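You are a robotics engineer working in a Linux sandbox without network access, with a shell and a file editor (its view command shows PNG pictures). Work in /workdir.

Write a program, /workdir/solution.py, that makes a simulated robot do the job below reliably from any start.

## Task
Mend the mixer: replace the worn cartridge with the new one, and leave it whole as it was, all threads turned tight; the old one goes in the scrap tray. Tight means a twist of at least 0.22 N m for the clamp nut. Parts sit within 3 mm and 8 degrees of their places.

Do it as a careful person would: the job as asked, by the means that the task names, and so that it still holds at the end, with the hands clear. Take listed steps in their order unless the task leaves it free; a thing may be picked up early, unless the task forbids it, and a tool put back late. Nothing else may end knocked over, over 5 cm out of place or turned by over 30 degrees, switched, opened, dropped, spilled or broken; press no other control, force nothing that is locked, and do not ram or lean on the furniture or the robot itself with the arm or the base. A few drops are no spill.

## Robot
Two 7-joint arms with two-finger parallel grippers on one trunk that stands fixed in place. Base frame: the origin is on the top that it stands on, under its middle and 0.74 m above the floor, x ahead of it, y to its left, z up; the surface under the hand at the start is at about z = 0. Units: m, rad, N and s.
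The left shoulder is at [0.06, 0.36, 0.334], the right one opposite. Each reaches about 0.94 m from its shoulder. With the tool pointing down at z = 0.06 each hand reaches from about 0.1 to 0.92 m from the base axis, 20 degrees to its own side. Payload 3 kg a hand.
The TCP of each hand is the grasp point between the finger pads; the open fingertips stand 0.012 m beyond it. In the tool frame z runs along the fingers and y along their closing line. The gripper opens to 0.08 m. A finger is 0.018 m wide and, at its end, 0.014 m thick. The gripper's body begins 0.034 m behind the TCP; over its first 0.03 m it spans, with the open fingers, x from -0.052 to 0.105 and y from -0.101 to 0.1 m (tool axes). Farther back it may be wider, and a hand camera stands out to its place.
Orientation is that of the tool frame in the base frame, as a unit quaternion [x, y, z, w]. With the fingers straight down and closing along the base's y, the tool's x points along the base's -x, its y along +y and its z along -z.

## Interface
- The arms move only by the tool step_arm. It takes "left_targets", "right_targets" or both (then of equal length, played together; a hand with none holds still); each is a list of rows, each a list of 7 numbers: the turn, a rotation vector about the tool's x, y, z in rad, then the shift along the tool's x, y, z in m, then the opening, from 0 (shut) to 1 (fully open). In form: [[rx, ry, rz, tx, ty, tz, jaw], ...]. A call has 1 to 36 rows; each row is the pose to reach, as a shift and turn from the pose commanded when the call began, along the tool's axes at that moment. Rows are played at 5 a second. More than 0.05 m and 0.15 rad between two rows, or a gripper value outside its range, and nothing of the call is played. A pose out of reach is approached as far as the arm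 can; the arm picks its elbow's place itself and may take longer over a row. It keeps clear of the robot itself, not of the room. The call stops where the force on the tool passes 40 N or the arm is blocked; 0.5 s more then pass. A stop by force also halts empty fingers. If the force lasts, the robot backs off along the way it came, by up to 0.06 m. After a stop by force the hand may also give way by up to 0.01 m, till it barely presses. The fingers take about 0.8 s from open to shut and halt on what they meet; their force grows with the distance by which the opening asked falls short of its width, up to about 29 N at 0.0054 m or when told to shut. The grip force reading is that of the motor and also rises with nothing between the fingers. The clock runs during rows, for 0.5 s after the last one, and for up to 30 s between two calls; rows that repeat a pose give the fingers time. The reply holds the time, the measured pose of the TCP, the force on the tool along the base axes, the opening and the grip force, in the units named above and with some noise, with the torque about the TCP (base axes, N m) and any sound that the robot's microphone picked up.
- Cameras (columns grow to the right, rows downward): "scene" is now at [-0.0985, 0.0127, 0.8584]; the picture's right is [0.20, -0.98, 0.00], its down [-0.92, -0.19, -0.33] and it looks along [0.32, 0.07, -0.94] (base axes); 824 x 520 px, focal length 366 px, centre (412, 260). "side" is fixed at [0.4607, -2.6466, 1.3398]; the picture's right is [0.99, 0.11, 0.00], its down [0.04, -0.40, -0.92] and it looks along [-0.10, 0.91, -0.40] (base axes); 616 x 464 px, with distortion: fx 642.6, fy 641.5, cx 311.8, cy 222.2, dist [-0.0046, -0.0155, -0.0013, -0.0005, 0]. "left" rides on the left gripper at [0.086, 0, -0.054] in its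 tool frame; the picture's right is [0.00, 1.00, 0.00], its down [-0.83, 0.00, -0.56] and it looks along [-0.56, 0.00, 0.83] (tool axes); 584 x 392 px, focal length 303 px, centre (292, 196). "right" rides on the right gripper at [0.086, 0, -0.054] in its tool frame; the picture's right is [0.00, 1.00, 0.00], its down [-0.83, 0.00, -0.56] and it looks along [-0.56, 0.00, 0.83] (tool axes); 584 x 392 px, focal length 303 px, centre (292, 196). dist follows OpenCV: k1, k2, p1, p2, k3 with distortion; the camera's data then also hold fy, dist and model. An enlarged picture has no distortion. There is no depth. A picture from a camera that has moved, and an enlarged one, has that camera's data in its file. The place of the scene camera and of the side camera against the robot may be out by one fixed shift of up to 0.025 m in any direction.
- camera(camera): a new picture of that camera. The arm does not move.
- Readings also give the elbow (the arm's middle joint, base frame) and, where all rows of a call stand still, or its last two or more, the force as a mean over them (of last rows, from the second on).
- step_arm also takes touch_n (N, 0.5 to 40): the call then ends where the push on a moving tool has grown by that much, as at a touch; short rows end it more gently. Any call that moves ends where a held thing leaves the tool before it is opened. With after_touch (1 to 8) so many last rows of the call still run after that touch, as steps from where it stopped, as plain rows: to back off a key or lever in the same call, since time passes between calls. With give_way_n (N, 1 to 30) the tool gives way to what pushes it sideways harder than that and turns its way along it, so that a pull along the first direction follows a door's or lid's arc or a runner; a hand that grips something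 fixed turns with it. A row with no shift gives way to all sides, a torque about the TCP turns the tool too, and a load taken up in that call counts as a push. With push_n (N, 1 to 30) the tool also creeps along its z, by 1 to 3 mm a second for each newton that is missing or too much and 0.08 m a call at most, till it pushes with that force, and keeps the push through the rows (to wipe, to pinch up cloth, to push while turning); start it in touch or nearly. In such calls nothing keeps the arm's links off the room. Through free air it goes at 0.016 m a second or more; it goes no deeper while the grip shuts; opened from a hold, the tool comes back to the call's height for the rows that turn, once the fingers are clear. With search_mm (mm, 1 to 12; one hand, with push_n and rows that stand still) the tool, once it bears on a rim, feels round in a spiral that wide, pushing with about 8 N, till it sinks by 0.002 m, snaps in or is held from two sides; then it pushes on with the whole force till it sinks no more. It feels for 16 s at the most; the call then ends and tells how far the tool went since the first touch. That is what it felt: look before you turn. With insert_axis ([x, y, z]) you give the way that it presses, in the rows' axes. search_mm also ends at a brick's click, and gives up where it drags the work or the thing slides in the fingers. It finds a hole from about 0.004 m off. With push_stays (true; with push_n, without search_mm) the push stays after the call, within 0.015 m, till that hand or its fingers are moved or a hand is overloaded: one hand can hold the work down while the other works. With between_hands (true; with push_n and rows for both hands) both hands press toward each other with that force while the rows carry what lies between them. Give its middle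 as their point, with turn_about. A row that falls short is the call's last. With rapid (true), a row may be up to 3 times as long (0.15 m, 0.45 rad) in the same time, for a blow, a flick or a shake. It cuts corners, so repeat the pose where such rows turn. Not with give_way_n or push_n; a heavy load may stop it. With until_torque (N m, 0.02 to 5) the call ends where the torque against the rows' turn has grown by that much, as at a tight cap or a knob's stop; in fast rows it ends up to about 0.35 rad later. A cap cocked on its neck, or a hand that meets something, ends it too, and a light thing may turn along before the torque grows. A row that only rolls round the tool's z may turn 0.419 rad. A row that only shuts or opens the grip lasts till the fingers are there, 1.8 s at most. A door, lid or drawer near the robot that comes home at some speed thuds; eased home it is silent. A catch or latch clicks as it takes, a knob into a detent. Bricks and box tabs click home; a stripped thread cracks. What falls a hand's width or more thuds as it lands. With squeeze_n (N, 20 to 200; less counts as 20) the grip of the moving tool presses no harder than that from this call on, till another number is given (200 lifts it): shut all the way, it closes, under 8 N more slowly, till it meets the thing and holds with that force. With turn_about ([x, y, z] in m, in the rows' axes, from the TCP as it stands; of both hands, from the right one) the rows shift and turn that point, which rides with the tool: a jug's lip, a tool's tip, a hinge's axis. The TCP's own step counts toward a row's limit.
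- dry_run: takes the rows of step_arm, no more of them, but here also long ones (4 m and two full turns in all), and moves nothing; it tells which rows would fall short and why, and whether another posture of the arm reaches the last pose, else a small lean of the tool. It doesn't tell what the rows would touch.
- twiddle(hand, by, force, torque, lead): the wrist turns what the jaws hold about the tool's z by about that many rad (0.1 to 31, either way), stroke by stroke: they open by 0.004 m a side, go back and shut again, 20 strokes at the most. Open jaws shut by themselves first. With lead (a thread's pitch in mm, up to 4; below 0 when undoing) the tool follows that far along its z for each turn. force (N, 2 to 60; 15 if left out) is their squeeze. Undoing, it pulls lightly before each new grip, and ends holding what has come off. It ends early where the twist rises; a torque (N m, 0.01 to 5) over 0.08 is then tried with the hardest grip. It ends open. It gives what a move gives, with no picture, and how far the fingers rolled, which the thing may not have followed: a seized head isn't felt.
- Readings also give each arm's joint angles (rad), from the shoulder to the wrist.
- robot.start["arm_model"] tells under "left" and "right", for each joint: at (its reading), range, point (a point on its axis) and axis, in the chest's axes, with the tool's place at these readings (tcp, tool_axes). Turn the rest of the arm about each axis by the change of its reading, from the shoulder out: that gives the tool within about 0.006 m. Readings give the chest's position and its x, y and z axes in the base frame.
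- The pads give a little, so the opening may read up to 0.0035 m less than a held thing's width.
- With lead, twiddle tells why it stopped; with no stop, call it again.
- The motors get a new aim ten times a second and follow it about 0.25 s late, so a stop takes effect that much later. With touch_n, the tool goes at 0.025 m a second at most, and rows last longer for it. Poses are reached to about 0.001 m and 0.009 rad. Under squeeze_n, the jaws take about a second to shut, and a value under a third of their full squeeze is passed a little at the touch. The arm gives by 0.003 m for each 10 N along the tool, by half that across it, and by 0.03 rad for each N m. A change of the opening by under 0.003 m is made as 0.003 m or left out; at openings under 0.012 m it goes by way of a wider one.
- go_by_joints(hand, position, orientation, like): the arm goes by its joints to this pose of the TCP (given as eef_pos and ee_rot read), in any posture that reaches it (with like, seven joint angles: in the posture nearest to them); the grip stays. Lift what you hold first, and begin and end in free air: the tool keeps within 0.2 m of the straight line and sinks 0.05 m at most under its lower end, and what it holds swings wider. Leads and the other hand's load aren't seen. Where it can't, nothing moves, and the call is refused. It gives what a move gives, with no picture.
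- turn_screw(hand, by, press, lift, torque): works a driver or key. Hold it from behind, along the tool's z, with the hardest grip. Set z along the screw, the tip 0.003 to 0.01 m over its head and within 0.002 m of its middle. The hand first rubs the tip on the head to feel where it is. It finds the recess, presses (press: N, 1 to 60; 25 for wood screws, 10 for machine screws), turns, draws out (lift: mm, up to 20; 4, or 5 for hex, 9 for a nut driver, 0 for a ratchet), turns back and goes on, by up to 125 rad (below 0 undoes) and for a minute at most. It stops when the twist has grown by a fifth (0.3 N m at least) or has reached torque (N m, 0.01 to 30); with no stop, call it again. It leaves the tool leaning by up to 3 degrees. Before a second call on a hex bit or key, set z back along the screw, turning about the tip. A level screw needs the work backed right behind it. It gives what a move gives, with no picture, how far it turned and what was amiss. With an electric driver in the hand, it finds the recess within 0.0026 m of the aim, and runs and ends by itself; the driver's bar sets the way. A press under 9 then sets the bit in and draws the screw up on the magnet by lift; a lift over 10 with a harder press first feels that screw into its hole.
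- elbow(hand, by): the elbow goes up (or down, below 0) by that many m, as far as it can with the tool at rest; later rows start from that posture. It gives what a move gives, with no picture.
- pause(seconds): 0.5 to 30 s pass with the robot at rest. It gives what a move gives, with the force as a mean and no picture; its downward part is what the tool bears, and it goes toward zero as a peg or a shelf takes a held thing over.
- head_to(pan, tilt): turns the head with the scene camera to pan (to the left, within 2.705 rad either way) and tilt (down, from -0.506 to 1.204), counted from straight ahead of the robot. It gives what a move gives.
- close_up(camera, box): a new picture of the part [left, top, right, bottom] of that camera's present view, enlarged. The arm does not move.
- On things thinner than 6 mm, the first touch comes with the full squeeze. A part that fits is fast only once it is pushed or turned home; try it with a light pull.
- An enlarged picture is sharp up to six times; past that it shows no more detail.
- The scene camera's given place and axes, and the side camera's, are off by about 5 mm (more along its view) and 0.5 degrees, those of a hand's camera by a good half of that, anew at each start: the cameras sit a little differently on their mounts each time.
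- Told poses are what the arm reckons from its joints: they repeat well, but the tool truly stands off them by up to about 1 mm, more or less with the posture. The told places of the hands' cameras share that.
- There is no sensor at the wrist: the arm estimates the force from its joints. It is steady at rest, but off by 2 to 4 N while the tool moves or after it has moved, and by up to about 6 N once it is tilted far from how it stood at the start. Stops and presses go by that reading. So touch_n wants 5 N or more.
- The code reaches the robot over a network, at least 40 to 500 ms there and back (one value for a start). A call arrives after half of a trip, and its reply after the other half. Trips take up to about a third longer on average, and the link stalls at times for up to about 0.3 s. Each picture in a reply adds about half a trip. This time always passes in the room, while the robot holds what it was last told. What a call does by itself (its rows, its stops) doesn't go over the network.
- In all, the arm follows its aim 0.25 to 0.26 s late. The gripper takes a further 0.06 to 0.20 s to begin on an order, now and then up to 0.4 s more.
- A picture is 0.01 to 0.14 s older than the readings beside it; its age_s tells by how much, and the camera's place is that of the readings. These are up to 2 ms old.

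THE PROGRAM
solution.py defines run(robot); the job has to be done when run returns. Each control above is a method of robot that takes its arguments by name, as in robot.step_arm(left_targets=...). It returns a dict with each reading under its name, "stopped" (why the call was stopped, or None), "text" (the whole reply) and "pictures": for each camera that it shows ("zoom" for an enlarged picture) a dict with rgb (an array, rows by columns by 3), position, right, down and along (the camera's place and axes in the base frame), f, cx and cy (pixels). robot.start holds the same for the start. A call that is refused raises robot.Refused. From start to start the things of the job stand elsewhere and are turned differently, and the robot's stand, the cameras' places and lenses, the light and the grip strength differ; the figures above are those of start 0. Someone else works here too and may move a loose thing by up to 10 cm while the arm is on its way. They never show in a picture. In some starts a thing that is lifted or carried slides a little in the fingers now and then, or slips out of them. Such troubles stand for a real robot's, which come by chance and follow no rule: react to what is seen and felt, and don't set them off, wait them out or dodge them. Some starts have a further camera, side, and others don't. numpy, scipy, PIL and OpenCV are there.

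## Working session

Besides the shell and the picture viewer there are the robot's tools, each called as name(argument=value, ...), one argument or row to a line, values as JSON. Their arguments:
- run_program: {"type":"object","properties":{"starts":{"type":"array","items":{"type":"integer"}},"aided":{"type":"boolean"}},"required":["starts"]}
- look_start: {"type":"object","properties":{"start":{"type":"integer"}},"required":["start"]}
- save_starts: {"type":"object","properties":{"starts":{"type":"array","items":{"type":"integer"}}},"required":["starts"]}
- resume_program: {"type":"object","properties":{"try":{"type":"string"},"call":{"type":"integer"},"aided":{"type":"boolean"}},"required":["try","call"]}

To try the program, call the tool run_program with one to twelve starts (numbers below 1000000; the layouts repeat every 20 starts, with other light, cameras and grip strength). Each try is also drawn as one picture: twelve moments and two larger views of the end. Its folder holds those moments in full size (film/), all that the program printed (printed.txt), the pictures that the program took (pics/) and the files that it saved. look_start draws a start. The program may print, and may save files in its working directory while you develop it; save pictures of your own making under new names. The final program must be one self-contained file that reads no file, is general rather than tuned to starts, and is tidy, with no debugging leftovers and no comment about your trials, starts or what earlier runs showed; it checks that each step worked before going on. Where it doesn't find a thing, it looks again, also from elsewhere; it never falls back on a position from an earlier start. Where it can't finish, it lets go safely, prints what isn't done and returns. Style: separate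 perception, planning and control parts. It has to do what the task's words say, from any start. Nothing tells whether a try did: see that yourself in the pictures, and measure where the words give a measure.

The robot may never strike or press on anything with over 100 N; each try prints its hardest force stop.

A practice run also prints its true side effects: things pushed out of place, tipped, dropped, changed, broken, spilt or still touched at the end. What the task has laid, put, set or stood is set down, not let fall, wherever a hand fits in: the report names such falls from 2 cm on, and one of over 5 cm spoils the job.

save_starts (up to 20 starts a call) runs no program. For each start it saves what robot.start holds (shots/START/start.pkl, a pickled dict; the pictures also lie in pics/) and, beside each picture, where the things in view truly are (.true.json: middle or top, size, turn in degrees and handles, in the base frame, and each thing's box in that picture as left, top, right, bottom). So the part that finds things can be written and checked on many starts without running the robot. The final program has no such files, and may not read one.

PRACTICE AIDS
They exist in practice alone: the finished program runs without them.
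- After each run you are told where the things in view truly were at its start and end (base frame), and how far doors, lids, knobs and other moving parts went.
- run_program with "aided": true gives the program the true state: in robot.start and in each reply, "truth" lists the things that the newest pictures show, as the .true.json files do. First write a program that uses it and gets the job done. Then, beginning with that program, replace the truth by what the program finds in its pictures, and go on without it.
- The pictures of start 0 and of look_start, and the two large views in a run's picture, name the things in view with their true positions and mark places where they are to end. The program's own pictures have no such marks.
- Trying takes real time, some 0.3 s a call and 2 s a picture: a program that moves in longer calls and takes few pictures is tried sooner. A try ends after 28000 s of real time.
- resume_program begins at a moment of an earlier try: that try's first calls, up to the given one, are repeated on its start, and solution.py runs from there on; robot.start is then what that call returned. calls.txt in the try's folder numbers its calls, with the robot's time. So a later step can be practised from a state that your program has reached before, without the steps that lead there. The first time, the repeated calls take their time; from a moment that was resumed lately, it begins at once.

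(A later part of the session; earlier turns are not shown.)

```bash
cd /workdir && cat src/60_hands.py
```

```text
# =============================================================================
# Skills: looking, taking, carrying and setting down
# =============================================================================

FIRM_PULL = 35.0   # N, more than any push fit holds


class Worker:
    """The robot at the bench: its arms, its cameras and what it knows."""

    def __init__(self, robot):
        self.world = World()
        self.arms = {side: Arm(robot, side) for side in SHOULDERS}
        self.cameras = {side: Camera(robot, side, lambda arm=arm: arm.tool)
                        for side, arm in self.arms.items()}
        self.cameras["scene"] = Camera(robot, "scene")
        self.arm = self.arms["right"]   # the one at work; the other rests
        self.load = self.held = None    # the part in its hand, and its pose in the tool frame
        self.leads = {}                 # where to begin looking for parts whose pose is not sure
        self.barred = []                # moves on the way to which an arm was stopped

    # --- getting about -------------------------------------------------------

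    def go(self, moves, back=HOVER):
        """Bring a hand to the first of these moves that it can get to, stopping short by back."""
        failed = list(self.barred)
        for move in moves:
            if len(failed) > 40:
                break
            if not any(move.is_like(other) for other in failed):
                self.take_turn(move.side)
                try:
                    if self.arrive(move, back):
                        return move
                except Stopped:
                    self.barred.append(move)
                    raise
                failed.append(move)
        self.barred.clear()
        raise Unreachable("no hand gets there")

    def arrive(self, move, back):
        """Travel there. An empty hand comes anew if its arm has got numb on the way."""
        arrived = self.travel(move, back)
        if arrived and self.arm.is_numb and not self.load:
            self.unwind(self.arm)
            return self.travel(move, back)
        return arrived

    def travel(self, move, back=0.0):
        arm, hover = self.arms[move.side], backed(move.tool, back)
        points = hand_cloud(move.opening)
        if self.load:
            points = np.vstack([points, self.held.outer(PARTS[self.load].shape.points[::3])])
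        routes = ([arm.line_to(hover)] if close_to(arm.tool, hover, 0.02, 0.2) else
                  plan_routes(self.world.obstacles(), move.side, arm.stance, hover, points))
        work = [backed(move.tool, back / 2), move.tool]
        if move.shift is not None:
            work += [move.tool.shifted(share * move.shift) for share in (0.5, 1.0)]
        for route in routes:
            if arm.can_follow(route + work):
                arm.travel(route, None if self.load else move.opening)
                return True
        return False

    def rest(self, side):
        arm, move = self.arms[side], rest_move(side)
        if not close_to(arm.tool, move.tool, 0.02, 0.2) and not self.travel(move):
            self.unwind(arm)
            if not self.travel(move):
                raise Trouble(f"the {side} hand does not get clear")

    def unwind(self, arm):
        """Lift a hand well over everything and straighten its arm."""
        arm.move_to(arm.tool.shifted(max(0.0, 0.33 - arm.tool.origin[2]) * UP))
        with suppress(Stopped):
            arm.straighten()

    def take_turn(self, side):
        """Let this arm work, with the other out of its way."""
        if self.arm.side != side:
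            self.rest(self.arm.side)
            self.arm = self.arms[side]

    def look_from(self, sides, target, unlike=(), rise=HOVER + 0.01):
        now = {side: arm.tool for side, arm in self.arms.items()}
        return self.go(plan_looks(self.world, sides, target, now, unlike, rise), back=0.0)

    # --- looking -------------------------------------------------------------

    def view(self, point=None, size=0.0):
        return self.cameras[self.arm.side].view(point, size)

    def view_of(self, name, pose, margin=0.03):
        shape = PARTS[name].shape
        return self.view(pose.outer(shape.middle), np.max(shape.high - shape.low) + 2 * margin)

    def screens(self, *but):
        """What may stand between the working hand's camera and a thing."""
        hand = [(fingers(round(self.arm.opening + 0.0005 * bool(self.load), 3)), self.arm.tool)]
        if self.load and self.load not in but:
            hand.append((PARTS[self.load].shape, self.arm.tool @ self.held))
        return self.world.sights(*but) + hand

    def calibrate(self, side):
        """Find how a hand's camera sits, from views of the mixer. The working hand's views also
        tell exactly where the mixer stands."""
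        world, camera, tools, views = self.world, self.cameras[side], [], []
        leading = side == working_side(world)
        camera.mount = None
        for _ in range(3):
            target = world.mixer.shifted(0.05 * UP).origin
            tools.append(self.look_from([side], target, tools, rise=0.16).tool)
            views.append(self.view(target, 0.22))
            if leading and len(views) == 1:
                mixer = best_of(search(views[0], WHOLE_MIXER, [world.mixer], 0.04,
                                       LEVEL * [1, 1, 8, 1, 1, 1], step=0.004, swing=0.1), MAYBE)
                if mixer is None:
                    raise Trouble("the hand camera does not show the mixer")
                world.mixer = Pose.level(mixer.origin * [1, 1, 0], mixer.heading)
        doubt = (0.005, 0.005, 0.03) if leading else (0.001, 0.001, 0.003)
        mount, mixer, support = fit_mount(views, world, doubt)
        if support < (0.55 if leading else SURE):
            raise Trouble(f"the {side} hand's views of the mixer do not agree")
        camera.mount = mount
        if leading:
            world.mixer = mixer

    def ready_camera(self, side):
        """Calibrate this hand's camera before its first use. Tells whether the hand had to move."""
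        needed = self.cameras[side].mount is None
        if needed:
            self.calibrate(side)
        return needed

    def survey(self):
        """Look over the bench from the head with both arms at rest; find the tray again."""
        for side in self.arms:
            self.rest(side)
        world, scene = self.world, self.cameras["scene"]
        view = scene.view()
        world.leaflet = find_leaflet(view, world.sights("leaflet")) or world.leaflet
        world.tray = find_tray(view, world.sights("tray", "leaflet")) or world.tray
        world.bench, world.bare = bench_maps(view, world)
        return view

    def wide_views(self, lead):
        """Views of the bench for as long as they are wanted: over the lead, from the head, and
        from all round the mixer."""
        middle = self.world.mixer.origin
        if lead is not None:
            self.look_with_any(lead * [1, 1, 0], rise=0.24)
            yield self.view()
        whole = self.survey()
        yield self.cameras["scene"].view(middle, 0.5)
        yield whole
        for angle in headings(6):
            with suppress(Trouble):
                self.look_with_any(middle + 0.16 * unit(angle), rise=0.24)
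                yield self.view()

    def look_with_any(self, target, unlike=(), rise=HOVER + 0.01):
        """Bring a hand with a calibrated camera over a point."""
        while self.ready_camera(self.look_from(ranked_sides(self.world), target, unlike, rise).side):
            pass

    def inspect(self, name, spot):
        """Look at a spot closely, from as many sides as it takes. Gives the merit of the best
        sighting of the part there, and its pose."""
        world, tools, views, poses = self.world, [], [], []
        aloft = np.linalg.norm((spot - world.mixer.origin)[:2]) < 0.03
        target = spot * [1, 1, 0] + (world.summit if aloft else PARTS[name].shape.middle[2]) * UP
        for count in range(1, 5):
            self.look_with_any(target, tools, HOVER + (0.03 if aloft else 0.015))
            tools.append(self.arm.tool)
            views.append(self.view(target, 0.17 if name == "lever" else 0.13))
            merit, poses = examine(views, world, name, target, poses[-1:])
            pose = replace(poses[-1], origin=np.mean([pose.origin for pose in poses], 0))
            if merit < MAYBE:
                break
            target, margin = pose.outer(PARTS[name].shape.middle), np.inf
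            if name == "new" and pose.tilt < 0.6:
                angle, margin = turn_to_tab(views, poses, world.sights("leaflet", name))
                pose = pose.turned(angle * pose.axes[:, 2])
            plain = pose.tilt < 0.03 and not aloft and name != "new"
            if merit >= SURE and (plain or count > 1) and margin > 6:
                break
        return merit, pose

    def suspects(self, name, lead):
        """Spots where a part seems to be, from ever more views of the bench."""
        spots = []
        for view in self.wide_views(lead):
            for sighting in find_anywhere(view, self.world, name, self.screens(name))[:3]:
                spot = sighting.pose.outer(PARTS[name].shape.middle)
                if sighting.merit >= MAYBE and all(np.linalg.norm(spot - old) > 0.015 for old in spots):
                    spots.append(spot)
                    yield spot

    def locate(self, name):
        """Make sure of where a loose part is, searching for it if need be. A weak sighting will
        only do when a whole search brings no better one."""
        world = self.world
        if name in world.loose and name not in self.leads:
            return
        lead, known = self.leads.get(name), world.loose.pop(name, None)
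        if lead is not None:
            world.strangers.append(lead * [1, 1, 0])
        world.strangers.append(world.mixer.origin + (world.summit - 0.02) * UP)
        merit, pose = (0.0, None) if known is None else self.inspect(name, lead)
        for spot in self.suspects(name, lead) if merit < SURE else ():
            with suppress(Trouble):
                merit, pose = max((merit, pose), self.inspect(name, spot), key=lambda found: found[0])
            if merit >= SURE:
                break
        if merit < MAYBE:
            raise Trouble(f"the {PARTS[name].title} is nowhere to be seen")
        world.strangers.clear()
        world.loose[name] = pose
        self.leads.pop(name, None)

    def doubt(self, name, place=None):
        """Note that a part has to be looked for, from this place on or from where it last was."""
        if place is None:
            place = self.world.loose[name].outer(PARTS[name].shape.middle)
        self.leads[name] = np.array(place, float)

    def is_holding(self):
        return self.load is not None and self.arm.opening > PARTS[self.load].width - 0.01

    def check_hold(self):
        """See how the part sits in the hand now."""
        name, arm = self.load, self.arm
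        if not self.is_holding():
            raise Slipped(f"the {PARTS[name].title} is not in the hand")
        held = find_in_hand(self.view_of(name, arm.tool @ self.held, 0.018), name, arm.tool,
                            self.held, self.screens(name))
        self.held = self.held if held is None else held

    # --- taking and setting down ---------------------------------------------

    def close_on(self, name):
        self.arm.set_opening(0.0)
        if abs(self.arm.opening - PARTS[name].width) > 0.005:
            raise Trouble(f"the fingers did not close on the {PARTS[name].title}")

    def grip(self, name, pose):
        self.close_on(name)
        self.note_held(name, pose)

    def note_held(self, name, pose):
        held = self.arm.tool.inverse() @ pose
        self.load = name
        self.held = held.shifted([0.0, -held.outer(PARTS[name].waists[0] * UP)[1], 0.0])
        self.world.loose.pop(name, None)

    def comes_free(self, force, way=UP):
        """Whether what is in the fingers follows them under a pull of no more than this."""
        return not self.arm.feel_to(self.arm.tool.shifted(0.014 * way), force, 0.001)

    def lift_clear(self, way=UP):
        """Draw the held part this way until it is free of the mixer or off the bench."""
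        part, arm = PARTS[self.load], self.arm
        if not self.comes_free(FIRM_PULL, way):
            self.let_go()
            raise Trouble(f"the {part.title} does not come free")
        pose = arm.tool @ self.held
        aloft = np.linalg.norm((pose.origin - self.world.mixer.origin)[:2]) < 0.03
        rise = (self.world.summit + 0.015 if aloft else HOVER) - part.lowest(pose)
        arm.move_to(arm.tool.shifted(max(rise, 0.001) * way), 0.012)
        self.check_hold()

    def draw_out(self, name):
        """Slide a part that no hand can take to where there is more room round it."""
        middle = self.world.loose[name].outer(PARTS[name].shape.middle)
        self.doubt(name)
        move = self.go(plan_drags(self.world, name))
        arm = self.arm
        arm.close_in(backed(move.tool, 0.006), steps=1)
        arm.feel_to(arm.tool.shifted(-0.014 * UP))
        self.doubt(name, middle + 0.8 * move.shift)
        arm.follow([pose.shifted(-0.002 * UP)   # the arm's give makes that a light pressure
                    for pose in arm.line_to(arm.tool.shifted(move.shift), 0.003)], touch=20.0)
        arm.move_to(backed(arm.tool, HOVER), 0.015)

    def make_room(self, name):
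        """Draw a part that no hand can take into the open, or else take a neighbour away from it."""
        world, takers = self.world, [working_side(self.world)]
        with suppress(Unreachable):
            return self.draw_out(name)
        for other in neighbours(world, name):
            place = world.loose[other].origin * [1, 1, 0]
            with suppress(Unreachable):
                self.try_to_take(other, takers)
            if self.load:
                world.strangers.append(place)
                return self.put_on_bench(takers)
        raise Trouble(f"no hand gets at the {PARTS[name].title}")

    def try_to_take(self, name, takers, to_fit=False):
        """Go to a loose part and lift it, if it is still where it was."""
        pose = self.world.loose[name]
        move = self.go(plan_grasps(self.world, name, takers, to_fit))
        if self.ready_camera(move.side):
            move = self.go([move])
        seen = find_again(self.view_of(name, pose), name, pose, self.screens(name))
        self.doubt(name)
        if seen is not None and close_to(seen, pose, 0.012, 0.25):
            try:
                self.arm.close_in(seen @ pose.inverse() @ move.tool)
                self.grip(name, seen)
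            except Trouble:
                self.barred.append(move)
                for other in neighbours(self.world, name):
                    self.doubt(other)
                raise
            self.lift_clear(UP if seen.origin[2] > 0.06 else -move.tool.axes[:, 2])

    def pick_up(self, name, takers, to_fit=False):
        for _ in range(7):
            self.locate(name)
            for other in neighbours(self.world, name):
                self.locate(other)
            try:
                self.try_to_take(name, takers, to_fit)
            except Unreachable:
                self.make_room(name)
            if self.load:
                return
        raise Trouble(f"there is no getting hold of the {PARTS[name].title}")

    def put_down(self, spots, is_ready):
        """Set the held part on one of the spots that spots() gives. is_ready(view, place) looks at
        the place from above, and notes what it sees."""
        name, arm = self.load, self.arm
        for count in range(6):
            lean = lean_of(self.held)
            move = self.go(plan_puts(self.world, arm.side, name, self.held, spots(), arm.tool))
            self.check_hold()
            swung = count < 2 and abs(wrap(lean_of(self.held) - lean)) > 0.12
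            place = (move.tool @ self.held).outer(PARTS[name].shape.middle[2] * UP)
            if not swung and is_ready(self.view(), place * [1, 1, 0]):
                break
        else:
            raise Trouble(f"there is no free place for the {PARTS[name].title}")
        floor = self.world.floor(place)
        tool = move.tool.shifted((floor - PARTS[name].lowest(move.tool @ self.held)) * UP)
        if arm.feel_to(backed(tool, 0.02), 12.0, 0.005):
            self.world.strangers.append(place * [1, 1, 0])
            raise Trouble(f"something is in the way of the {PARTS[name].title}")
        arm.feel_to(tool.shifted(-0.004 * UP))
        self.let_go()

    def let_go(self):
        """Open the fingers, a crack at first so that the part settles between them, and back off."""
        name, arm = self.load, self.arm
        pose = arm.tool @ self.held
        self.load = None
        self.world.loose[name] = pose
        self.doubt(name)
        if pose.tilt > 0.1:
            arm.set_opening(PARTS[name].width + 0.005, wait=4)
        arm.set_opening(finger_room(name)[0])
        arm.move_to(backed(arm.tool, HOVER), 0.015)

    def confirm(self, name):
        """See whether a part that was let go stands where it was left. For the new cartridge that
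        is not enough, since it takes several views to tell where its tab is."""
        pose = self.world.loose[name]
        if pose.tilt < 0.1 and name != "new":
            upright = Pose.level([*pose.origin[:2], self.world.floor(pose.origin)], pose.heading)
            seen = find_again(self.view_of(name, upright), name, upright, self.screens(name))
            if seen is not None:
                self.world.loose[name] = seen
                del self.leads[name]

    def put_on_bench(self, takers):
        """Set the held part down, as near upright as can be, for the first of these hands."""
        name, world = self.load, self.world

        def is_free(view, place):
            screens = self.screens("tray", "leaflet", *world.loose)
            if is_bare(view, place, PARTS[name].radius + 0.012, screens):
                return True
            world.strangers.append(place)
            return False

        self.put_down(partial(bench_spots, world, name, {self.arm.side, *takers[:1]}), is_free)
        self.confirm(name)

    def put_in_tray(self):
        name, world = self.load, self.world

        def has_stayed(view, _):
            tray = find_tray(view, self.screens("tray"))
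            if tray is None:
                raise Trouble("the tray is not where it was")
            stayed = np.linalg.norm(tray.origin - world.tray.origin) < 0.008
            world.tray = tray
            return stayed

        self.put_down(partial(tray_spots, world), has_stayed)
        self.confirm(name)

    def recover(self):
        """After a trouble, get the hand free: set down what it still holds, or note where that
        may have fallen."""
        arm = self.arm
        if self.load:
            arm.pause(1.5)
        if self.is_holding():
            self.lift_clear()
            return self.put_on_bench([working_side(self.world)])
        if self.load:
            self.doubt(self.load, arm.tool.origin)
            self.load = None
        arm.set_opening(max(arm.opening, 0.02) + 0.016 if arm.opening > 0.01 else 0.0)
        if arm.tool.origin[2] < 0.15:
            arm.move_to(backed(arm.tool, HOVER), 0.015)

    def give_up(self):
        """Set down whatever is still held, right where the hand is, and get the hand clear."""
        arm = self.arm
        with suppress(Trouble):
            if self.is_holding():
                arm.feel_to(arm.tool.shifted(-arm.tool.origin[2] * UP), stride=0.004)
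                self.let_go()
        with suppress(Trouble):
            self.rest(arm.side)
```

```bash
cd /workdir && cat src/45_plan.py src/50_control.py
```

```text
# =============================================================================
# Planning: where to look from, how to take a part, and where to set it down
# =============================================================================

PITCHES = np.radians(np.arange(-36, 73, 4))
LOOK_OFFSETS = np.array([(0, 0, 0), (-0.02, 0, 0.04), (-0.04, 0, 0.09), (-0.1, 0, 0.06), (-0.2, 0, 0.12),
                         (0, 0.05, 0.03), (0, -0.05, 0.03), (0, 0.11, 0.08), (0, -0.11, 0.08)])
SPOT_GRID = lattice(np.arange(0.08, 0.6, 0.02), np.arange(-0.5, 0.5, 0.02), [0.0])


def ranked_sides(world):
    """The hands, first the one that has the mixer best within its reach."""
    return sorted(SHOULDERS, key=lambda side: (
        not 0.36 < np.linalg.norm(world.mixer.origin - SHOULDERS[side]) < 0.66, side == "left"))


def working_side(world):
    return ranked_sides(world)[0]


def finger_room(name):
    """The openings with which to come to a part, the wider one first."""
    return [min(FULL_OPENING, PARTS[name].width + spare) for spare in (0.028, 0.012)]


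def plan_looks(world, sides, target, now, unlike=(), rise=HOVER + 0.01):
    """Poses from which a hand's camera has a clear view of a point. now: the hands' poses.
    unlike: poses whose direction of view is not to be repeated."""
    obstacles, offers = world.obstacles(), []
    for side in sides:
        for yaw in headings(16):
            alike = sum(ramp(abs(wrap(yaw - yaw_of(tool))), 1.4, 0.0) for tool in unlike)
            turning = 0.02 * abs(wrap(yaw - yaw_of(now[side])))
            for offset in LOOK_OFFSETS:
                tool = Pose(target + turn(yaw * UP) @ offset + rise * UP, tool_axes(yaw))
                cost = 0.3 * sides.index(side) + 2 * alike + turning + 3 * np.linalg.norm(offset)
                offers.append((cost + strain(side, tool), Move(side, tool, FULL_OPENING)))
    patch = target + 0.02 * unit(headings(8))
    screens = [thing for thing in obstacles if thing[0] is not STRANGER
               and gaps([thing], target[None])[0] > 0.004]

    def surcharge(move):
        eye = move.tool.outer(HAND_CAMERA)
        hidden = np.any([shape.hides(pose.inner(patch), pose.inner(eye))
                         for shape, pose in screens], 0)
        return 3 * crowding_of(obstacles, move, hand_cloud) + hidden.mean()

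    return cheapest_first(offers, surcharge)


def lean_of(held):
    """How far a held part's axis is turned about the closing line from a straight hold."""
    return float(np.arctan2(-held.axes[0, 2], -held.axes[2, 2]))


def layings(name, held):
    """The pitches at which a held part can be set on a floor so that it comes to rest, as
    (cost, pitch, quarter turns from upright). Gravity does what the hand cannot."""
    part, lean = PARTS[name], lean_of(held)
    pitches = np.append(PITCHES, np.clip(-lean, PITCHES[0], PITCHES[-1]))
    ups = np.stack([np.sin(pitches), 0 * pitches, -np.cos(pitches)])
    room = (hand_corners() @ ups).min(0) - (held.outer(part.shape.points) @ ups).min(0)
    tilts = np.abs(wrap(pitches + lean))
    quarters = np.rint(tilts / (np.pi / 2))
    askew = np.abs(tilts - quarters * np.pi / 2)
    steady = (room > TOUCHING) & (askew < np.where(quarters == 0, part.topple, 0.24))
    costs = quarters * (1 + askew) + askew + 0.15 * np.abs(pitches)
    return sorted(zip(costs[steady], pitches[steady], quarters[steady]))


def straight_holds(name, pose):
    """Tool poses that hold a part along its axis."""
    return [pose @ Pose(PARTS[name].grip * UP, tool_axes(angle)) for angle in headings(36)]


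def slanted_holds(name, pose):
    """Tool poses with the closing line square to a part's axis and about level, as (cost, pose)."""
    level = np.cross(UP, pose.axes[:, 2]) + 1e-3 * pose.axes[:, 1]
    for angle in bearing(level @ pose.axes) + headings(24):
        closing = pose.axes @ unit(angle)
        roll = np.arcsin(np.clip(closing[2], -1, 1))
        for pitch in PITCHES if abs(roll) < 0.3 else ():
            axes = tool_axes(bearing(closing) - np.pi / 2, pitch, roll)
            for rank, height in enumerate(PARTS[name].waists):
                for back in (0.0, 0.004, 0.008):
                    cost = 0.1 + 0.05 * rank + 10 * back + 0.1 * abs(pitch) + 0.5 * abs(roll)
                    yield cost, backed(Pose(pose.outer(height * UP), axes), back)


def is_good_hold(name, held):
    """Whether a part stands along the fingers, and deep enough between them to be fitted."""
    return held.axes[2, 2] < -0.97 and held.origin[2] < PARTS[name].grip + 0.009


def plan_fittings(world, side, name, held):
    """Poses of the hand in which the part that it holds is on its seat."""
    if not is_good_hold(name, held):
        return []
    angles = [0.0] if PARTS[name].keyed else headings(36)
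    tools = [world.seat(name).turned(angle * UP) @ held.inverse() for angle in angles]
    return [Move(side, tool, finger_room(name)[0]) for tool in tools if strain(side, tool) < np.inf]


def rank_at_mixer(world, name, moves, now):
    """These moves of a hand at the mixer, the roomiest first."""
    obstacles = world.obstacles(name, "body", *world.fitted)
    offers = [(strain(move.side, move.tool) + 0.02 * abs(wrap(yaw_of(move.tool) - yaw_of(now))), move)
              for move in moves]
    return cheapest_first(offers, partial(crowding_of, obstacles))


def can_close(name, pose, tool, opening):
    """Whether the fingers get to the part's round side without meeting the rest of it."""
    part = [(PARTS[name].shape, pose)]
    return (gaps(part, tool.outer(corridor(opening)))[0] >= TOUCHING
            and gaps(part, tool.outer(cloud(fingers(PARTS[name].width + 0.005))))[0] >= TOUCHING)


def plan_removals(world, side, name, now):
    """Holds on a part that sits on its seat."""
    seat, opening = world.seat(name), finger_room(name)[0]
    tools = [tool for tool in straight_holds(name, seat)
             if name != "lever" or abs(tool.axes[:, 0] @ seat.axes[:, 0]) > 0.98]
    return rank_at_mixer(world, name, [Move(side, tool, opening) for tool in tools], now)


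def plan_grasps(world, name, takers, to_fit=False):
    """Holds on a loose part. Best are those with which one of the takers can fit it or stand it
    upright at once, then those that bring it nearer to that."""
    pose, offers = world.loose[name], []
    holds = [(0.0, tool) for tool in straight_holds(name, pose)] if pose.tilt < 0.6 else []
    for cost, tool in holds + list(slanted_holds(name, pose)):
        if tool.outer(hand_corners())[:, 2].min() < TOUCHING:
            continue
        held, straight = tool.inverse() @ pose, cost == 0.0
        strains = {side: strain(side, tool) for side in SHOULDERS}
        ways = layings(name, held) if min(strains.values()) < np.inf else []
        for side in SHOULDERS if ways else ():
            total = cost + strains[side] + ways[0][0] + (0.6 * (side != takers[0]) if side in takers
                                                         else 1.0)
            if to_fit and straight and side in takers:
                fittings = plan_fittings(world, side, name, held) if PARTS[name].keyed else None
                total += -2.0 if fittings is None else min(
                    [0.0] + [strain(side, fitting.tool) - 2.0 for fitting in fittings])
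            if straight and PARTS[name].keyed:
                total += 0.1 * abs(held.heading)
            offers += [(total + 0.15 * rank, Move(side, tool, opening))
                       for rank, opening in enumerate(finger_room(name))]
    obstacles = world.obstacles(name)

    def surcharge(move):
        closes = can_close(name, pose, move.tool, move.opening)
        return crowding_of(obstacles, move) if closes else np.inf

    return cheapest_first(offers, surcharge)


def cramp(obstacles, points):
    """How hemmed in these points are. Tall things keep a hand off from farther."""
    sway = [0.12 if pose.outer(shape.points)[:, 2].max() > 0.06 else 0.04 for shape, pose in obstacles]
    return np.sum(ramp(gaps(obstacles, points, 0.12), np.array(sway), 0.0) ** 2)


def ways_out(obstacles, points):
    """Level shifts along which these points slide freely to more room, as (cost, shift)."""
    least, before = np.minimum(gaps(obstacles, points), 0.002) - 0.001, cramp(obstacles, points)
    for way in unit(headings(16)):
        for shift in np.outer([0.08, 0.05, 0.025], way):
            swept = np.vstack([points + share * shift for share in (0.1, 0.25, 0.5, 0.75, 1.0)])
            cost = cramp(obstacles, points + shift) - before
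            if cost < -0.05 and (gaps(obstacles, swept) >= least).all():
                yield cost, shift
                break


def plan_drags(world, name):
    """Moves that set the shut fingers on top of a part, to draw it out into the open."""
    part, pose, obstacles, offers = PARTS[name], world.loose[name], world.obstacles(name), []
    points = cloud(part.shape)
    round_ = pose.outer(points[np.hypot(*points.T[:2]) < part.radius + 1e-4])
    top = round_[round_[:, 2] > round_[:, 2].max() - 0.0015]
    stances = [(0.1 * abs(pitch), tool_axes(yaw, pitch)) for yaw in headings(16)
               for pitch in (0.0, -0.25, -0.45, 0.4, 0.8, 1.1)]
    for way_cost, shift in ways_out(obstacles, pose.outer(points[::3]) + 0.002 * UP):
        for share in (0.0, 0.5, 1.0):
            touch = (1 - share) * top.mean(0) + share * top[np.argmax(top @ shift)]
            for cost, axes in stances:
                tips = fingers(0.0).points @ axes.T
                tool = Pose(touch - tips[tips[:, 2] < tips[:, 2].min() + 0.001].mean(0), axes)
                offers += [(way_cost + cost + 0.2 * share + 0.1 * rank
                            + max(strain(side, tool), strain(side, tool.shifted(shift))),
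                            Move(side, tool, 0.0, shift))
                           for rank, side in enumerate(ranked_sides(world))]

    def surcharge(move):
        cost = crowding_of(obstacles, move)
        for share in (0.5, 1.0) if cost < np.inf else ():
            cost += crowding_of(obstacles, replace(move, tool=move.tool.shifted(share * move.shift)))
        return 0.3 * cost

    return cheapest_first(offers, surcharge)


def neighbours(world, name):
    """The loose parts near enough to this one to keep a hand from it, the nearest first."""
    others = [other for other in world.loose if other != name]
    room = gaps([(PARTS[other].shape, world.loose[other]) for other in others],
                world.loose[name].outer(PARTS[name].shape.points), 0.1)
    return [other for gap, other in sorted(zip(room, others)) if gap < 0.1]


def bench_spots(world, name, sides):
    """Roomy places on the bare bench, near the mixer and well within these hands' reach, as
    (cost, place)."""
    things = world.obstacles(name) + [(WHOLE_MIXER, world.mixer)]
    room = np.minimum(*(distance_from(things, SPOT_GRID + height * UP)
                        for height in (0.005, 0.04))) - PARTS[name].radius
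    cells = np.rint((SPOT_GRID[:, :2] - [MAP_X[0], MAP_Y[0]]) / MAP_CELL).astype(int)
    bare = world.bare[cells[:, 0], cells[:, 1]] - PARTS[name].radius
    from_mixer = np.linalg.norm(SPOT_GRID - world.mixer.origin, axis=1)
    costs = (2 * from_mixer + 0.8 * ramp(room, 0.06, 0.01) ** 2 + 0.3 * ramp(bare, 0.03, 0.0)
             + 0.2 * ramp(distance_from(TRUNK, SPOT_GRID), 0.15, 0.05))
    if world.leaflet is not None:
        costs += 0.6 * ramp(world.leaflet.inner(SPOT_GRID)[:, 0], -0.02, 0.08)
    costs[(room < 0.012) | (bare < 0.0) | (from_mixer < 0.11)] = np.inf
    for side in sides:
        distance = np.linalg.norm(SPOT_GRID - SHOULDERS[side], axis=1)
        costs += 0.4 * ramp(distance, 0.37, REACH[0]) + 0.4 * ramp(distance, 0.62, REACH[1])
        costs[(distance < REACH[0] + 0.015) | (distance > REACH[1] - 0.04)] = np.inf
    return [(costs[i], SPOT_GRID[i]) for i in np.argsort(costs)[:60] if costs[i] < np.inf]


def tray_spots(world):
    """Places on the tray's floor, the middle first, as (cost, place)."""
    shifts = lattice([-0.022, 0.0, 0.022], [-0.018, 0.0, 0.018], [TRAY_FLOOR])
    return [(8 * np.hypot(*shift[:2]), world.tray.outer(shift)) for shift in shifts]


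def plan_puts(world, side, name, held, spots, now):
    """Poses of the hand in which the part that it holds touches down on one of these spots."""
    part, offers = PARTS[name], []
    for way_cost, pitch, quarters in layings(name, held)[:10]:
        for yaw in headings(24):
            tool = Pose(np.zeros(3), tool_axes(yaw, pitch))
            pose = tool @ held
            foot = np.r_[pose.outer(part.shape.middle[2] * UP)[:2], part.lowest(pose)]
            cost = way_cost + 0.02 * abs(wrap(yaw - yaw_of(now)))
            if part.keyed and quarters == 0:
                cost += 0.05 * abs(wrap(pose.heading - world.mixer.heading))
            for spot_cost, spot in spots:
                move = Move(side, tool.shifted(spot - foot), finger_room(name)[1])
                # A part left lying is best taken again from either side, with the wrist half turned
                crosswise = 0.3 * abs(np.cos(stance_of(side, move.tool)[3])) * (quarters > 0)
                offers.append((cost + spot_cost + crosswise + strain(side, move.tool), move))
    obstacles = world.obstacles(name)
    load = held.outer(part.shape.points)

    def surcharge(move):
        placed = move.tool.outer(load)
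        placed[:, 2] = np.maximum(placed[:, 2], placed[:, 2].min() + 0.008)
        return (2 * crowding_of(obstacles, replace(move, opening=finger_room(name)[0]))
                + crowding(obstacles, placed))

    return cheapest_first(offers, surcharge)


def tray_takers(world):
    """The hands that can stand a cartridge in the tray, the working hand first. An arm that has to
    fold up tight for it feels the touch poorly, and only counts when there is no other."""
    held = Pose(PARTS["old"].grip * UP, tool_axes(0.0))
    moves = [move for side in ranked_sides(world) for move in islice(
        plan_puts(world, side, "old", held, tray_spots(world), rest_move(side).tool), 1)]
    if not moves:
        raise Unreachable("no hand gets to the scrap tray")
    easy = [move for move in moves if stance_of(move.side, move.tool)[0] > REACH[0] + 0.012]
    return [move.side for move in easy or moves]
# =============================================================================
# Control: one arm's moves, grips and touches
# =============================================================================

class Arm:
    """One arm. Rows are counted from where the tool is measured to be, so that each call takes
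    out what the last one left over."""
    ROWS_A_CALL = 22

    def __init__(self, robot, side):
        self.robot, self.side = robot, side
        self.sounds = ""
        self.read(robot.start)
        self.jaw = min(1.0, self.opening / FULL_OPENING)

    def read(self, reply):
        def reading(name):
            return reply[f"{self.side}_{name}"]

        self.tool = Pose(np.array(reading("eef_pos"), float),
                         Rotation.from_quat(reading("ee_rot")).as_matrix())
        self.opening, self.joints = reading("opening"), reading("joint angles")
        self.sounds += "".join(line for line in reply["text"].splitlines() if line.startswith("heard"))

    @property
    def stance(self):
        stance = stance_of(self.side, self.tool)
        stance[3] = self.joints[6] + wrap(stance[3] - self.joints[6])
        return stance

    @property
    def is_numb(self):
        """With its upper arm near upright, as it is for near work, and turned about itself, an arm
        tells forces poorly and chatters on whatever is fixed."""
        distance = stance_of(self.side, backed(self.tool, HINGE_BACK))[0]
        return abs(self.joints[2]) > np.interp(distance, (0.4, 0.6), (0.4, 1.0))

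    def call(self, control, **arguments):
        """Use one of the robot's controls. Gives why it stopped, or an empty text."""
        try:
            reply = getattr(self.robot, control)(**arguments)
        except self.robot.Refused as refusal:
            raise Stopped(f"the {self.side} arm refused a move: {refusal}") from refusal
        self.read(reply)
        stop = reply["stopped"] or ""
        if "left the tool" in stop:
            raise Slipped(f"a part slipped out of the {self.side} hand")
        if "out of reach" in reply["text"]:
            raise Stopped(f"the {self.side} arm fell short")
        return stop

    def rows(self, poses):
        """The rows for these poses, with turns that run on past half a turn."""
        rows, last = [], np.zeros(3)
        for pose in poses:
            step = self.tool.inverse() @ pose
            short = Rotation.from_matrix(step.axes).as_rotvec()
            long = short * (1 - 2 * np.pi / max(np.linalg.norm(short), 1e-9))
            last = short if np.linalg.norm(short - last) <= np.linalg.norm(long - last) else long
            rows.append([float(value) for value in (*last, *step.origin, self.jaw)])
        return {f"{self.side}_targets": rows}

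    def can_follow(self, poses):
        picks = np.unique(np.linspace(0, len(poses) - 1, 34).round().astype(int))
        try:
            return "fall short" not in self.robot.dry_run(**self.rows([poses[i] for i in picks]))["text"]
        except self.robot.Refused:
            return False

    def follow(self, poses, touch=None):
        """Go through these poses. With touch (N) the move ends at that push; tells whether it did."""
        options = {} if touch is None else {"touch_n": touch}
        for first in range(0, len(poses), self.ROWS_A_CALL):
            stop = self.call("step_arm", **self.rows(poses[first:first + self.ROWS_A_CALL]), **options)
            if "as much as was asked" in stop:
                return True
            if stop:
                raise Stopped(f"the {self.side} hand was stopped: {stop}")
        return False

    def travel(self, poses, opening=None):
        """Go through these poses and come to rest, opening an empty hand on the way."""
        if opening is not None:
            self.jaw = opening / FULL_OPENING
        self.follow(poses + poses[-1:] * 2)

    def line_to(self, goal, stride=0.025):
        way, swing = goal.origin - self.tool.origin, turn_between(self.tool.axes, goal.axes)
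        count = int(max(np.linalg.norm(way) / stride, np.linalg.norm(swing) / 0.1)) + 1
        return [self.tool.turned(share * swing).shifted(share * way)
                for share in np.arange(1, count + 1) / count]

    def move_to(self, goal, stride=0.025):
        self.travel(self.line_to(goal, stride))

    def feel_to(self, goal, force=7.0, stride=0.002):
        """Go slowly and straight toward a pose. Tells whether something stopped the tool."""
        return self.follow(self.line_to(goal, stride), force)

    def close_in(self, goal, steps=3):
        """Come to a pose along the tool, ending in short steps that each correct the last."""
        for left in range(steps, -1, -1):
            if self.feel_to(backed(goal, 0.003 * left), 14.0, 0.005):
                raise Trouble(f"the {self.side} hand met something on its way in")

    def set_opening(self, opening, wait=0):
        self.jaw = min(1.0, opening / FULL_OPENING)
        self.follow([self.tool] * (1 + wait))

    def press(self, force, **options):
        """Push along the tool with this force, standing still otherwise."""
        self.call("step_arm", **self.rows([self.tool] * 5), push_n=force, **options)

    def press_and_twist(self, force, swing):
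        """Push along the tool while it turns about its axis, this far one way and then the other."""
        turns = [self.tool.turned(angle * self.tool.axes[:, 2])
                 for angle in swing * np.sin(np.linspace(0, 2 * np.pi, 21))]
        self.call("step_arm", **self.rows(turns), push_n=force)

    def twiddle(self, angle, pitch, torque):
        """Turn what is between the fingers along its thread (pitch in mm), with up to this torque.
        Gives the twist at which it stopped, or zero if it went all the way."""
        stop = self.call("twiddle", hand=self.side, by=angle, force=30, torque=torque,
                         lead=float(np.copysign(pitch, angle)))
        self.jaw = min(1.0, self.opening / FULL_OPENING)
        slipped = re.search(r"at about ([\d.]+) N m", stop)
        return torque if "torque asked for" in stop else float(slipped[1]) if slipped else 0.0

    def straighten(self):
        """Take the plainest posture on the spot, pointing down with the wrist untwisted."""
        distance, azimuth, height = self.stance[:3]
        tool = tool_at(self.side, [np.clip(distance, 0.36, 0.6), azimuth, height, 0, 0, 0])
        self.call("go_by_joints", hand=self.side, position=[*map(float, tool.origin)],
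                  orientation=[*map(float, Rotation.from_matrix(tool.axes).as_quat())],
                  like=[-HANDEDNESS[self.side] * float(azimuth), 0.0, 0.0, 2.5, 0.0, 0.9, 0.0])

    def pause(self, seconds):
        self.call("pause", seconds=seconds)
```

```bash
cd /workdir && cat src/10_head.py src/40_reach.py src/39_eyes.py
```

```text
"""Replace the worn cartridge of a basin mixer with the new one.

The mixer is taken apart from the top (lever, cover sleeve, clamp nut, pressure
ring), the worn cartridge goes into the scrap tray, and the mixer is built up
again round the new cartridge in the order of its leaflet.

Lengths are in metres and angles in radians, in the robot's base frame.
"""
import heapq
import re
from contextlib import suppress
from dataclasses import dataclass, field, replace
from functools import cached_property, lru_cache, partial
from itertools import islice

import cv2
import numpy as np
from scipy import ndimage
from scipy.optimize import least_squares
from scipy.spatial import ConvexHull
from scipy.spatial.transform import Rotation


class Trouble(Exception):
    """A step did not work."""


class Stopped(Trouble):
    """An arm met something, or fell short of where it was to go."""


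class Unreachable(Trouble):
    """No arm has a way to any of the poses that would do."""


class Slipped(Trouble):
    """The part has left the fingers."""


# What a step is tried again after: its own troubles, and pictures that a fit can make nothing of
SETBACKS = (Trouble, ValueError, IndexError, cv2.error)
# =============================================================================
# Planning: reach, clearance and routes
# =============================================================================

REACH = (0.305, 0.76)          # of the wrist from its shoulder, seen from above
TWIST_RANGE = (-2.0, 1.85)     # of the last joint, as far as the elbow stays up
INWARD = 1.6                   # the bearing from a shoulder past which the wrist is behind the mast
HANDEDNESS = {"left": 1, "right": -1}
FULL_OPENING = 0.08
HOVER = 0.08                   # how far back from its work a hand arrives and looks
TRAVEL_HEIGHT = 0.078          # whatever travels stays above all that stands loose on the bench
TOUCHING, ROOMY = 0.0015, 0.02


@dataclass(frozen=True)
class Move:
    """A pose for a hand to work in, and how wide its fingers are as it comes and goes."""
    side: str
    tool: Pose
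    opening: float
    shift: np.ndarray = None   # the way that it is then to go, if any

    def is_like(self, other):
        return self.side == other.side and close_to(self.tool, other.tool, 0.03, 0.3)


def close_to(pose, other, distance, angle):
    return (np.linalg.norm(pose.origin - other.origin) < distance
            and np.linalg.norm(turn_between(pose.axes, other.axes)) < angle)


def tool_axes(yaw, pitch=0.0, roll=0.0):
    """At zero the tool points down and its camera looks along x. Pitch raises the camera."""
    return Rotation.from_euler("ZXY", [yaw, roll, np.pi + pitch]).as_matrix()


def yaw_of(tool):
    return bearing(tool.axes[:, 1]) - np.pi / 2


def backed(tool, distance):
    return tool.shifted(-distance * tool.axes[:, 2])


def stance_of(side, tool):
    """A tool pose as seen from the shoulder: distance, bearing, height, twist, pitch and roll."""
    way, (x_up, y_up, z_up) = tool.origin - SHOULDERS[side], tool.axes[2]
    twist = HANDEDNESS[side] * wrap(yaw_of(tool) - bearing(way))
    return np.array([np.hypot(*way[:2]), bearing(way), way[2], twist, np.arctan2(x_up, -z_up),
                     np.arcsin(np.clip(y_up, -1, 1))])


def tool_at(side, stance):
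    distance, azimuth, height, twist, pitch, roll = stance
    return Pose(SHOULDERS[side] + distance * unit(azimuth) + height * UP,
                tool_axes(azimuth + HANDEDNESS[side] * twist, pitch, roll))


def rest_move(side):
    return Move(side, tool_at(side, [0.38, 0.32 * HANDEDNESS[side], 0.38, 0, 0, 0]), FULL_OPENING)


def strain(side, tool):
    """How awkward a pose is for this arm; infinite where it is out of reach."""
    distance, azimuth, _, twist, _, _ = stance_of(side, backed(tool, HINGE_BACK))
    if not (REACH[0] <= distance <= REACH[1] and TWIST_RANGE[0] <= twist <= TWIST_RANGE[1]
            and -HANDEDNESS[side] * azimuth <= INWARD):
        return np.inf
    return (0.02 * twist ** 2 + 0.1 * ramp(abs(twist), 1.55, 2.0)
            + 0.2 * ramp(distance, REACH[0] + 0.04, REACH[0]) + 0.2 * ramp(distance, 0.66, REACH[1]))


@lru_cache(maxsize=64)
def cloud(shape):
    return np.vstack([shape.points, shape.skin[0]])


@lru_cache(maxsize=64)
def hand_cloud(opening):
    """Points all over the hand, in the tool frame."""
    return np.vstack([cloud(fingers(opening)), cloud(HAND), cloud(WRIST)])


@lru_cache(maxsize=1)
def hand_corners():
    """The points of the hand that can be its lowest."""
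    points = hand_cloud(FULL_OPENING)
    return points[ConvexHull(points).vertices]


@lru_cache(maxsize=64)
def corridor(opening):
    """Points that the hand passes on its way in from its hover pose."""
    return np.vstack([hand_cloud(opening), hand_cloud(opening)[::3] - HOVER * UP]
                     + [cloud(HAND)[::2] - back * UP for back in (0.025, 0.05)]
                     + [fingers(opening).points - back * UP for back in (0.012, 0.025, 0.04)])


def forearm_cloud(side, tool):
    """Points all over the forearm, as it stands with the elbow up."""
    pivot, along = backed(tool, HINGE_BACK).origin, tool.axes[:, 2]
    home = SHOULDERS[side] - pivot
    slope = np.interp(np.hypot(*home[:2]), REACH, (1.1, 0.45))
    to_elbow = np.cos(slope) * unit(bearing(home)) + np.sin(slope) * UP
    level = np.cross(to_elbow, UP)
    hinge = np.cross(along, to_elbow) + 1e-6 * level
    hinge *= np.sign(hinge @ level) / np.linalg.norm(hinge)
    forearm = Pose(pivot + HINGE_OFFSET * np.cross(hinge, along),
                   np.column_stack([to_elbow, hinge, np.cross(to_elbow, hinge)]))
    return forearm.outer(cloud(FOREARM))


def gaps(obstacles, points, enough=ROOMY):
    """The least distance of the points from each obstacle, counted up to enough."""
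    least = np.full(len(obstacles), enough)
    for index, (shape, pose) in enumerate(obstacles):
        local = pose.inner(points)
        near = ((local > shape.low - enough) & (local < shape.high + enough)).all(1)
        if near.any():
            least[index] = min(enough, shape.distance(local[near]).min())
    return least


def crowding(obstacles, points):
    """A cost for coming near things; infinite where the points touch one, or the bench."""
    if points[:, 2].min() < TOUCHING:
        return np.inf
    room = gaps(obstacles, points)
    return np.inf if (room < TOUCHING).any() else 0.4 * np.sum((1 - room / ROOMY) ** 3)


def but_trunk(obstacles):
    return [thing for thing in obstacles if thing[0] not in (MAST, ARM_COLUMN)]


def crowding_of(obstacles, move, hand=corridor):
    """The cost of a move for what the hand and the forearm come near."""
    return (crowding(obstacles, move.tool.outer(hand(move.opening)))
            + crowding(but_trunk(obstacles), forearm_cloud(move.side, move.tool)))


def cheapest_first(offers, surcharge):
    """The options of (cost, option) pairs, in the order of cost plus surcharge. The surcharge is
    only worked out as far as needed; an infinite one rules an option out."""
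    waiting = []
    for index, (cost, option) in enumerate(sorted(offers, key=lambda offer: offer[0])):
        while waiting and waiting[0][0] <= cost + 0.03:
            yield heapq.heappop(waiting)[2]
        total = cost + surcharge(option) if cost < np.inf else cost
        if total < np.inf:
            heapq.heappush(waiting, (total, index, option))
    yield from (option for _, _, option in sorted(waiting))


def stances_along(corners, stride=0.03, swing=0.12):
    """Stances in short steps through these corners, without the first."""
    steps = []
    for start, end in zip(corners, corners[1:]):
        out, round_, up, twist, pitch, roll = np.abs(end - start)
        count = max(np.linalg.norm([out, round_ * max(start[0], end[0]), up]) / stride,
                    np.linalg.norm([round_ + twist, pitch, roll]) / swing)
        steps += list(np.linspace(start, end, int(np.ceil(count)) + 1)[1:])
    return steps


def plan_routes(obstacles, side, start, goal, points):
    """Ways from a stance to a tool pose: up, across as low as the things on the way allow, and
    down. points: the hand and its load, in the tool frame. The robot minds its own trunk."""
    obstacles, end = but_trunk(obstacles), stance_of(side, goal)
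    lower, higher = sorted([start[2], end[2]])

    def clouds(stances):
        tools = [tool_at(side, stance) for stance in stances]
        return np.vstack([tool.outer(points) for tool in tools]
                         + [forearm_cloud(side, tool) for tool in tools])

    def raise_clear(track):
        """Lift a level track until the way is free. Gives how far that is over both its ends."""
        swept = clouds([track[0], *stances_along(track, 0.02, 0.15)])
        for rise in np.arange(max(0.0, TRAVEL_HEIGHT - swept[:, 2].min()), 0.3, 0.012):
            if (gaps(obstacles, swept + rise * UP) >= wanted).all():
                track[:, 2] += rise
                upright = stances_along([start, track[0]]) + stances_along([track[-1], end])
                free = (gaps(obstacles, clouds([end, *upright])) >= np.minimum(wanted, 0.004)).all()
                return max(0.0, track[0, 2] - higher) if free and track[0, 2] < 0.45 else np.inf
        return np.inf

    wanted = np.minimum(*(gaps(obstacles, clouds([stance])) for stance in (start, end))) - 0.002
    turn_first, turn_last = np.r_[start[:3], end[3:]], np.r_[end[:3], start[3:]]
    farther, nearer = ((start + end) / 2 + [out, 0, 0, 0, 0, 0] for out in (0.07, -0.08))
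    nearer[0] = max(nearer[0], REACH[0] + 0.01)
    offers = []
    for cost, height in [(0.0, higher)] + [(0.2, lower)] * int(higher > lower + 0.05):
        for rank, between in enumerate(([], [turn_first], [turn_last], [nearer], [farther])):
            track = np.array([start, *between, end])
            track[:, 2] = height
            offers.append((cost + 0.03 * rank, track))
    for track in cheapest_first(offers, raise_clear):
        yield [tool_at(side, stance) for stance in stances_along([start, *track, end])]
# =============================================================================
# Perception: the cameras, and what they tell about the bench
# =============================================================================

SURE, LIKELY, MAYBE = 0.37, 0.3, 0.23   # merits of a sighting
NOWHERE = Pose.level([0, 0, 0])


class Camera:
    """One camera. carrier: gives the present pose of what it is mounted on."""

    def __init__(self, robot, name, carrier=lambda: NOWHERE):
        self.robot, self.name, self.carrier = robot, name, carrier
        self.lens = View(robot.start["pictures"][name])
        self.place = carrier().inverse() @ self.lens.told
        self.mount = None

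    def view(self, point=None, size=0.0):
        """A new picture, enlarged to show about this much round a point."""
        whole = self.lens.size
        half, middle = whole / 2, whole / 2
        if point is not None:
            across, down, depth = (self.carrier() @ self.place).inner(point)
            scale = self.lens.focal / max(depth, 0.02)
            half = half * np.clip(scale * size / whole[1], 1 / 6, 1)
            middle = np.clip(self.lens.centre + scale * np.array([across, down]), half, whole - half)
        box = [int(round(edge)) for edge in (*(middle - half), *(middle + half))]
        return View(self.robot.close_up(camera=self.name, box=box)["pictures"]["zoom"], self.mount)


def fit_mount(views, world, mixer_doubt):
    """How a hand camera sits on its mount and where the mixer stands, from views of the mixer
    that go by the camera's told pose; and how well the worst of the views bears that out."""
    def mount_of(numbers):
        return Pose(numbers[:3], turn(numbers[3:6]))

    def mixer_of(numbers):
        return world.mixer.turned(numbers[8] * UP).shifted([*numbers[6:8], 0.0])

    def seeming(index, height, numbers):
        told, wobble = views[index].told, numbers[9:].reshape(-1, 3)[index]
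        return (told @ mount_of(numbers).inverse() @ told.inverse()
                @ mixer_of(numbers).shifted(height * UP + wobble))

    def misses(numbers):
        pixels = [view.project(seeming(index, 0.0, numbers).outer(corners))
                  - view.project(plates[index].outer(corners)) for index, view in enumerate(views)]
        return np.r_[numbers / doubt, np.ravel(pixels) / 4]

    doubt = np.r_[[0.003, 0.003, 0.005], [0.006] * 3, mixer_doubt, [0.0004] * 3 * len(views)]
    screens, corners = world.sights("plate", "leaflet"), np.array(SCREWS)[:, :3]
    plates = [search(view, PLATE, [world.mixer], 0.02, LEVEL * [1, 1, 10, 1, 1, 0.2],
                     others=screens)[0].pose for view in views]
    numbers = least_squares(misses, 0 * doubt, x_scale=doubt).x
    sightings = [(view, PLATE, partial(seeming, index, 0.0)) for index, view in enumerate(views)]
    numbers = fit_edges(sightings, doubt, (6, 4, 3), screens, numbers)
    top = PARTS[world.fitted[-1]] if world.fitted else None
    shape, height = (top.shape, top.seat) if top else (BODY, 0.0)
    sightings += [(view, shape, partial(seeming, index, height)) for index, view in enumerate(views)]
    numbers = fit_edges(sightings, doubt, (5, 3, 2, 1.5),
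                        [thing for thing in screens if thing[0] is not shape], numbers)
    support = min(edge_support(view, PLATE, seeming(index, 0.0, numbers), screens)[0]
                  for index, view in enumerate(views))
    return mount_of(numbers), mixer_of(numbers), support


def bench_maps(view, world):
    """Where on the bench a part can lie, and how far each place is from anything but bare bench."""
    blue = ndimage.binary_opening(top_map(view, view.colours["bench"]) > 0.5, iterations=2)
    patches, _ = ndimage.label(blue)
    sizes = np.bincount(patches.ravel())
    large = np.isin(patches, 1 + np.flatnonzero(sizes[1:] > 0.1 * sizes[1:].max()))
    hull = cv2.convexHull(cv2.findNonZero(large.astype(np.uint8)))
    bench = cv2.fillConvexPoly(np.zeros(blue.shape, np.uint8), hull, 1).astype(bool)
    behind_known = top_map(view, cover(view, world.sights("leaflet"), 4)) > 0.1
    free = distance_from(world.solids, lattice(MAP_X, MAP_Y, [0.005])).reshape(bench.shape) > 0
    return (ndimage.binary_erosion(bench, iterations=5) & free,
            MAP_CELL * ndimage.distance_transform_edt(bench & (blue | behind_known)))


def is_bare(view, place, radius, screens):
    """Whether the bench is bare round a place, as far as it shows past these things."""
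    points = place + lattice(*[np.arange(-radius, radius, 0.003)] * 2, [0.0])
    pixels = view.project(points[np.linalg.norm(points - place, axis=1) < radius])
    pixels = pixels[view.frames(pixels) & (sample(np.float32(cover(view, screens, 8)), pixels) < 0.1)]
    return len(pixels) < 20 or np.mean(sample(view.colours["bench"], pixels) < 0.3) < 0.1


def examine(views, world, name, spot, earlier=()):
    """The merit of the best sighting of a part near a spot, however it lies, and its pose in each
    view. The last view is searched, and all are used to measure it. earlier: poses to try too."""
    shape, view, screens = PARTS[name].shape, views[-1], world.sights(name)
    if np.linalg.norm((spot - world.mixer.origin)[:2]) < 0.03:
        searches = [partial(find_on_mixer, view, world, name, screens)]
    else:
        searches = [partial(find_at, view, world, name, spot, screens),
                    partial(find_leaning, view, world, name, spot, screens)]
    best = None
    for find in searches:
        for rough in [*earlier, *(sighting.pose for sighting in find()[:3])]:
            for doubt, bonus in ((LEVEL, 1.1), (ANYHOW, 1.0)) if len(views) > 1 else ((LEVEL, 1.1),):
                poses = reconcile(views, shape, rough, doubt, screens)
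                merit = bonus * np.mean([rate(each, shape, pose, screens).merit
                                         for each, pose in zip(views, poses)])
                if best is None or merit > best[0]:
                    best = merit, poses
        if best[0] > 1.25 * SURE:
            break
    return best


def find_again(view, name, pose, screens):
    """A part's pose if it still lies about as it did, else None. Where it shows right at the
    expected place, a weaker sighting will do."""
    found = search(view, PARTS[name].shape, [pose], 0.012, LEVEL * [1, 1, 2, 2, 2, 1],
                   others=screens, swing=0.13)
    unmoved = np.linalg.norm(found[0].pose.origin - pose.origin) < 0.003
    return best_of(found, MAYBE if unmoved else SURE)


def find_in_hand(view, name, tool, held, screens):
    """A held part's pose in the tool frame, or None. Most likely it has at most slid down between
    the pads; any other shift, swing or twist has to show clearly."""
    shape, frame, expected = PARTS[name].shape, tool.axes[:, [2, 0, 1]], tool @ held
    fall = tool.axes[:, 1] * tool.axes[2, 1] - UP
    best = slide(view, shape, expected, fall, 0.018, [0.002, 0.0002, 0.0003, 0.006, 0.002, 0.002],
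                 frame, screens)
    turned = [expected.turned(angle * tool.axes[:, 1], tool.origin)
              for angle in np.linspace(-0.6, 0.6, 13)]
    if PARTS[name].keyed:
        turned += [expected.turned(angle * expected.axes[:, 2]) for angle in np.linspace(-0.3, 0.3, 12)]
    for guesses in ([expected], turned):
        free = search(view, shape, guesses, 0.016, [0.004, 0.002, 0.0004, 0.08, 0.006, 0.04], frame,
                      screens, 0.002)[0]
        best = free if free.merit > best.merit + 0.1 else best
        if best.merit >= SURE:
            break
    pose = best_of([best], LIKELY)
    return None if pose is None else tool.inverse() @ pose


def measure_on_mixer(view, name, seat, screens):
    """A sighting of a part on the mixer's axis, give or take its play, at whatever height it has
    got to."""
    return max((slide(view, PARTS[name].shape, seat.shifted(0.012 * UP + play), UP, 0.016,
                      [0.0003, 0.0003, 0.002, 0.015, 0.015, 0.07], others=screens)
                for play in (0 * UP, *0.0009 * unit(headings(6)))),
               key=lambda sighting: sighting.merit)
```

```bash
cd /workdir && for d in runs/039* runs/031*; do echo -n "$d: "; grep -o -i "heard: [a-z, ]*" $d/log.txt | sed 's/heard: //' | tr '\n' '|' ; echo; done
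```

```text
runs/039_start80: pop |pop |snap |snap |
runs/039_start81: pop |pop |snap |pop |snap |
runs/039_start82: pop |pop |snap |snap |
runs/039_start83: pop |pop |snap |snap |
runs/039_start84: pop |pop |snap |snap |
runs/039_start85: pop |pop |snap |snap |
runs/039_start86: pop |pop |thud |snap |snap |
runs/039_start87: pop |pop |snap |snap |
runs/039_start88: pop |pop |snap |snap |
runs/039_start89: pop |pop |snap |snap |
runs/039_start90: pop |pop |snap |snap |
runs/039_start91: pop |pop |thud |thud |snap |snap |
runs/031_start42: pop |pop |snap |snap |
runs/031_start43: pop |pop |snap |snap |
runs/031_start44: pop |pop |snap |snap |
runs/031_start45: pop |pop |snap |snap |
runs/031_start46: pop |pop |snap |snap |
runs/031_start48: pop |pop |snap |snap |
runs/031_start49: pop |pop |snap |snap |
runs/031_start50: pop |pop |snap |snap |
runs/031_start51: pop |pop |snap |snap |
runs/031_start53: pop |pop |snap |snap |
runs/031_start55: pop |pop |snap |snap |
runs/031_start57: pop |pop |snap |snap |
```

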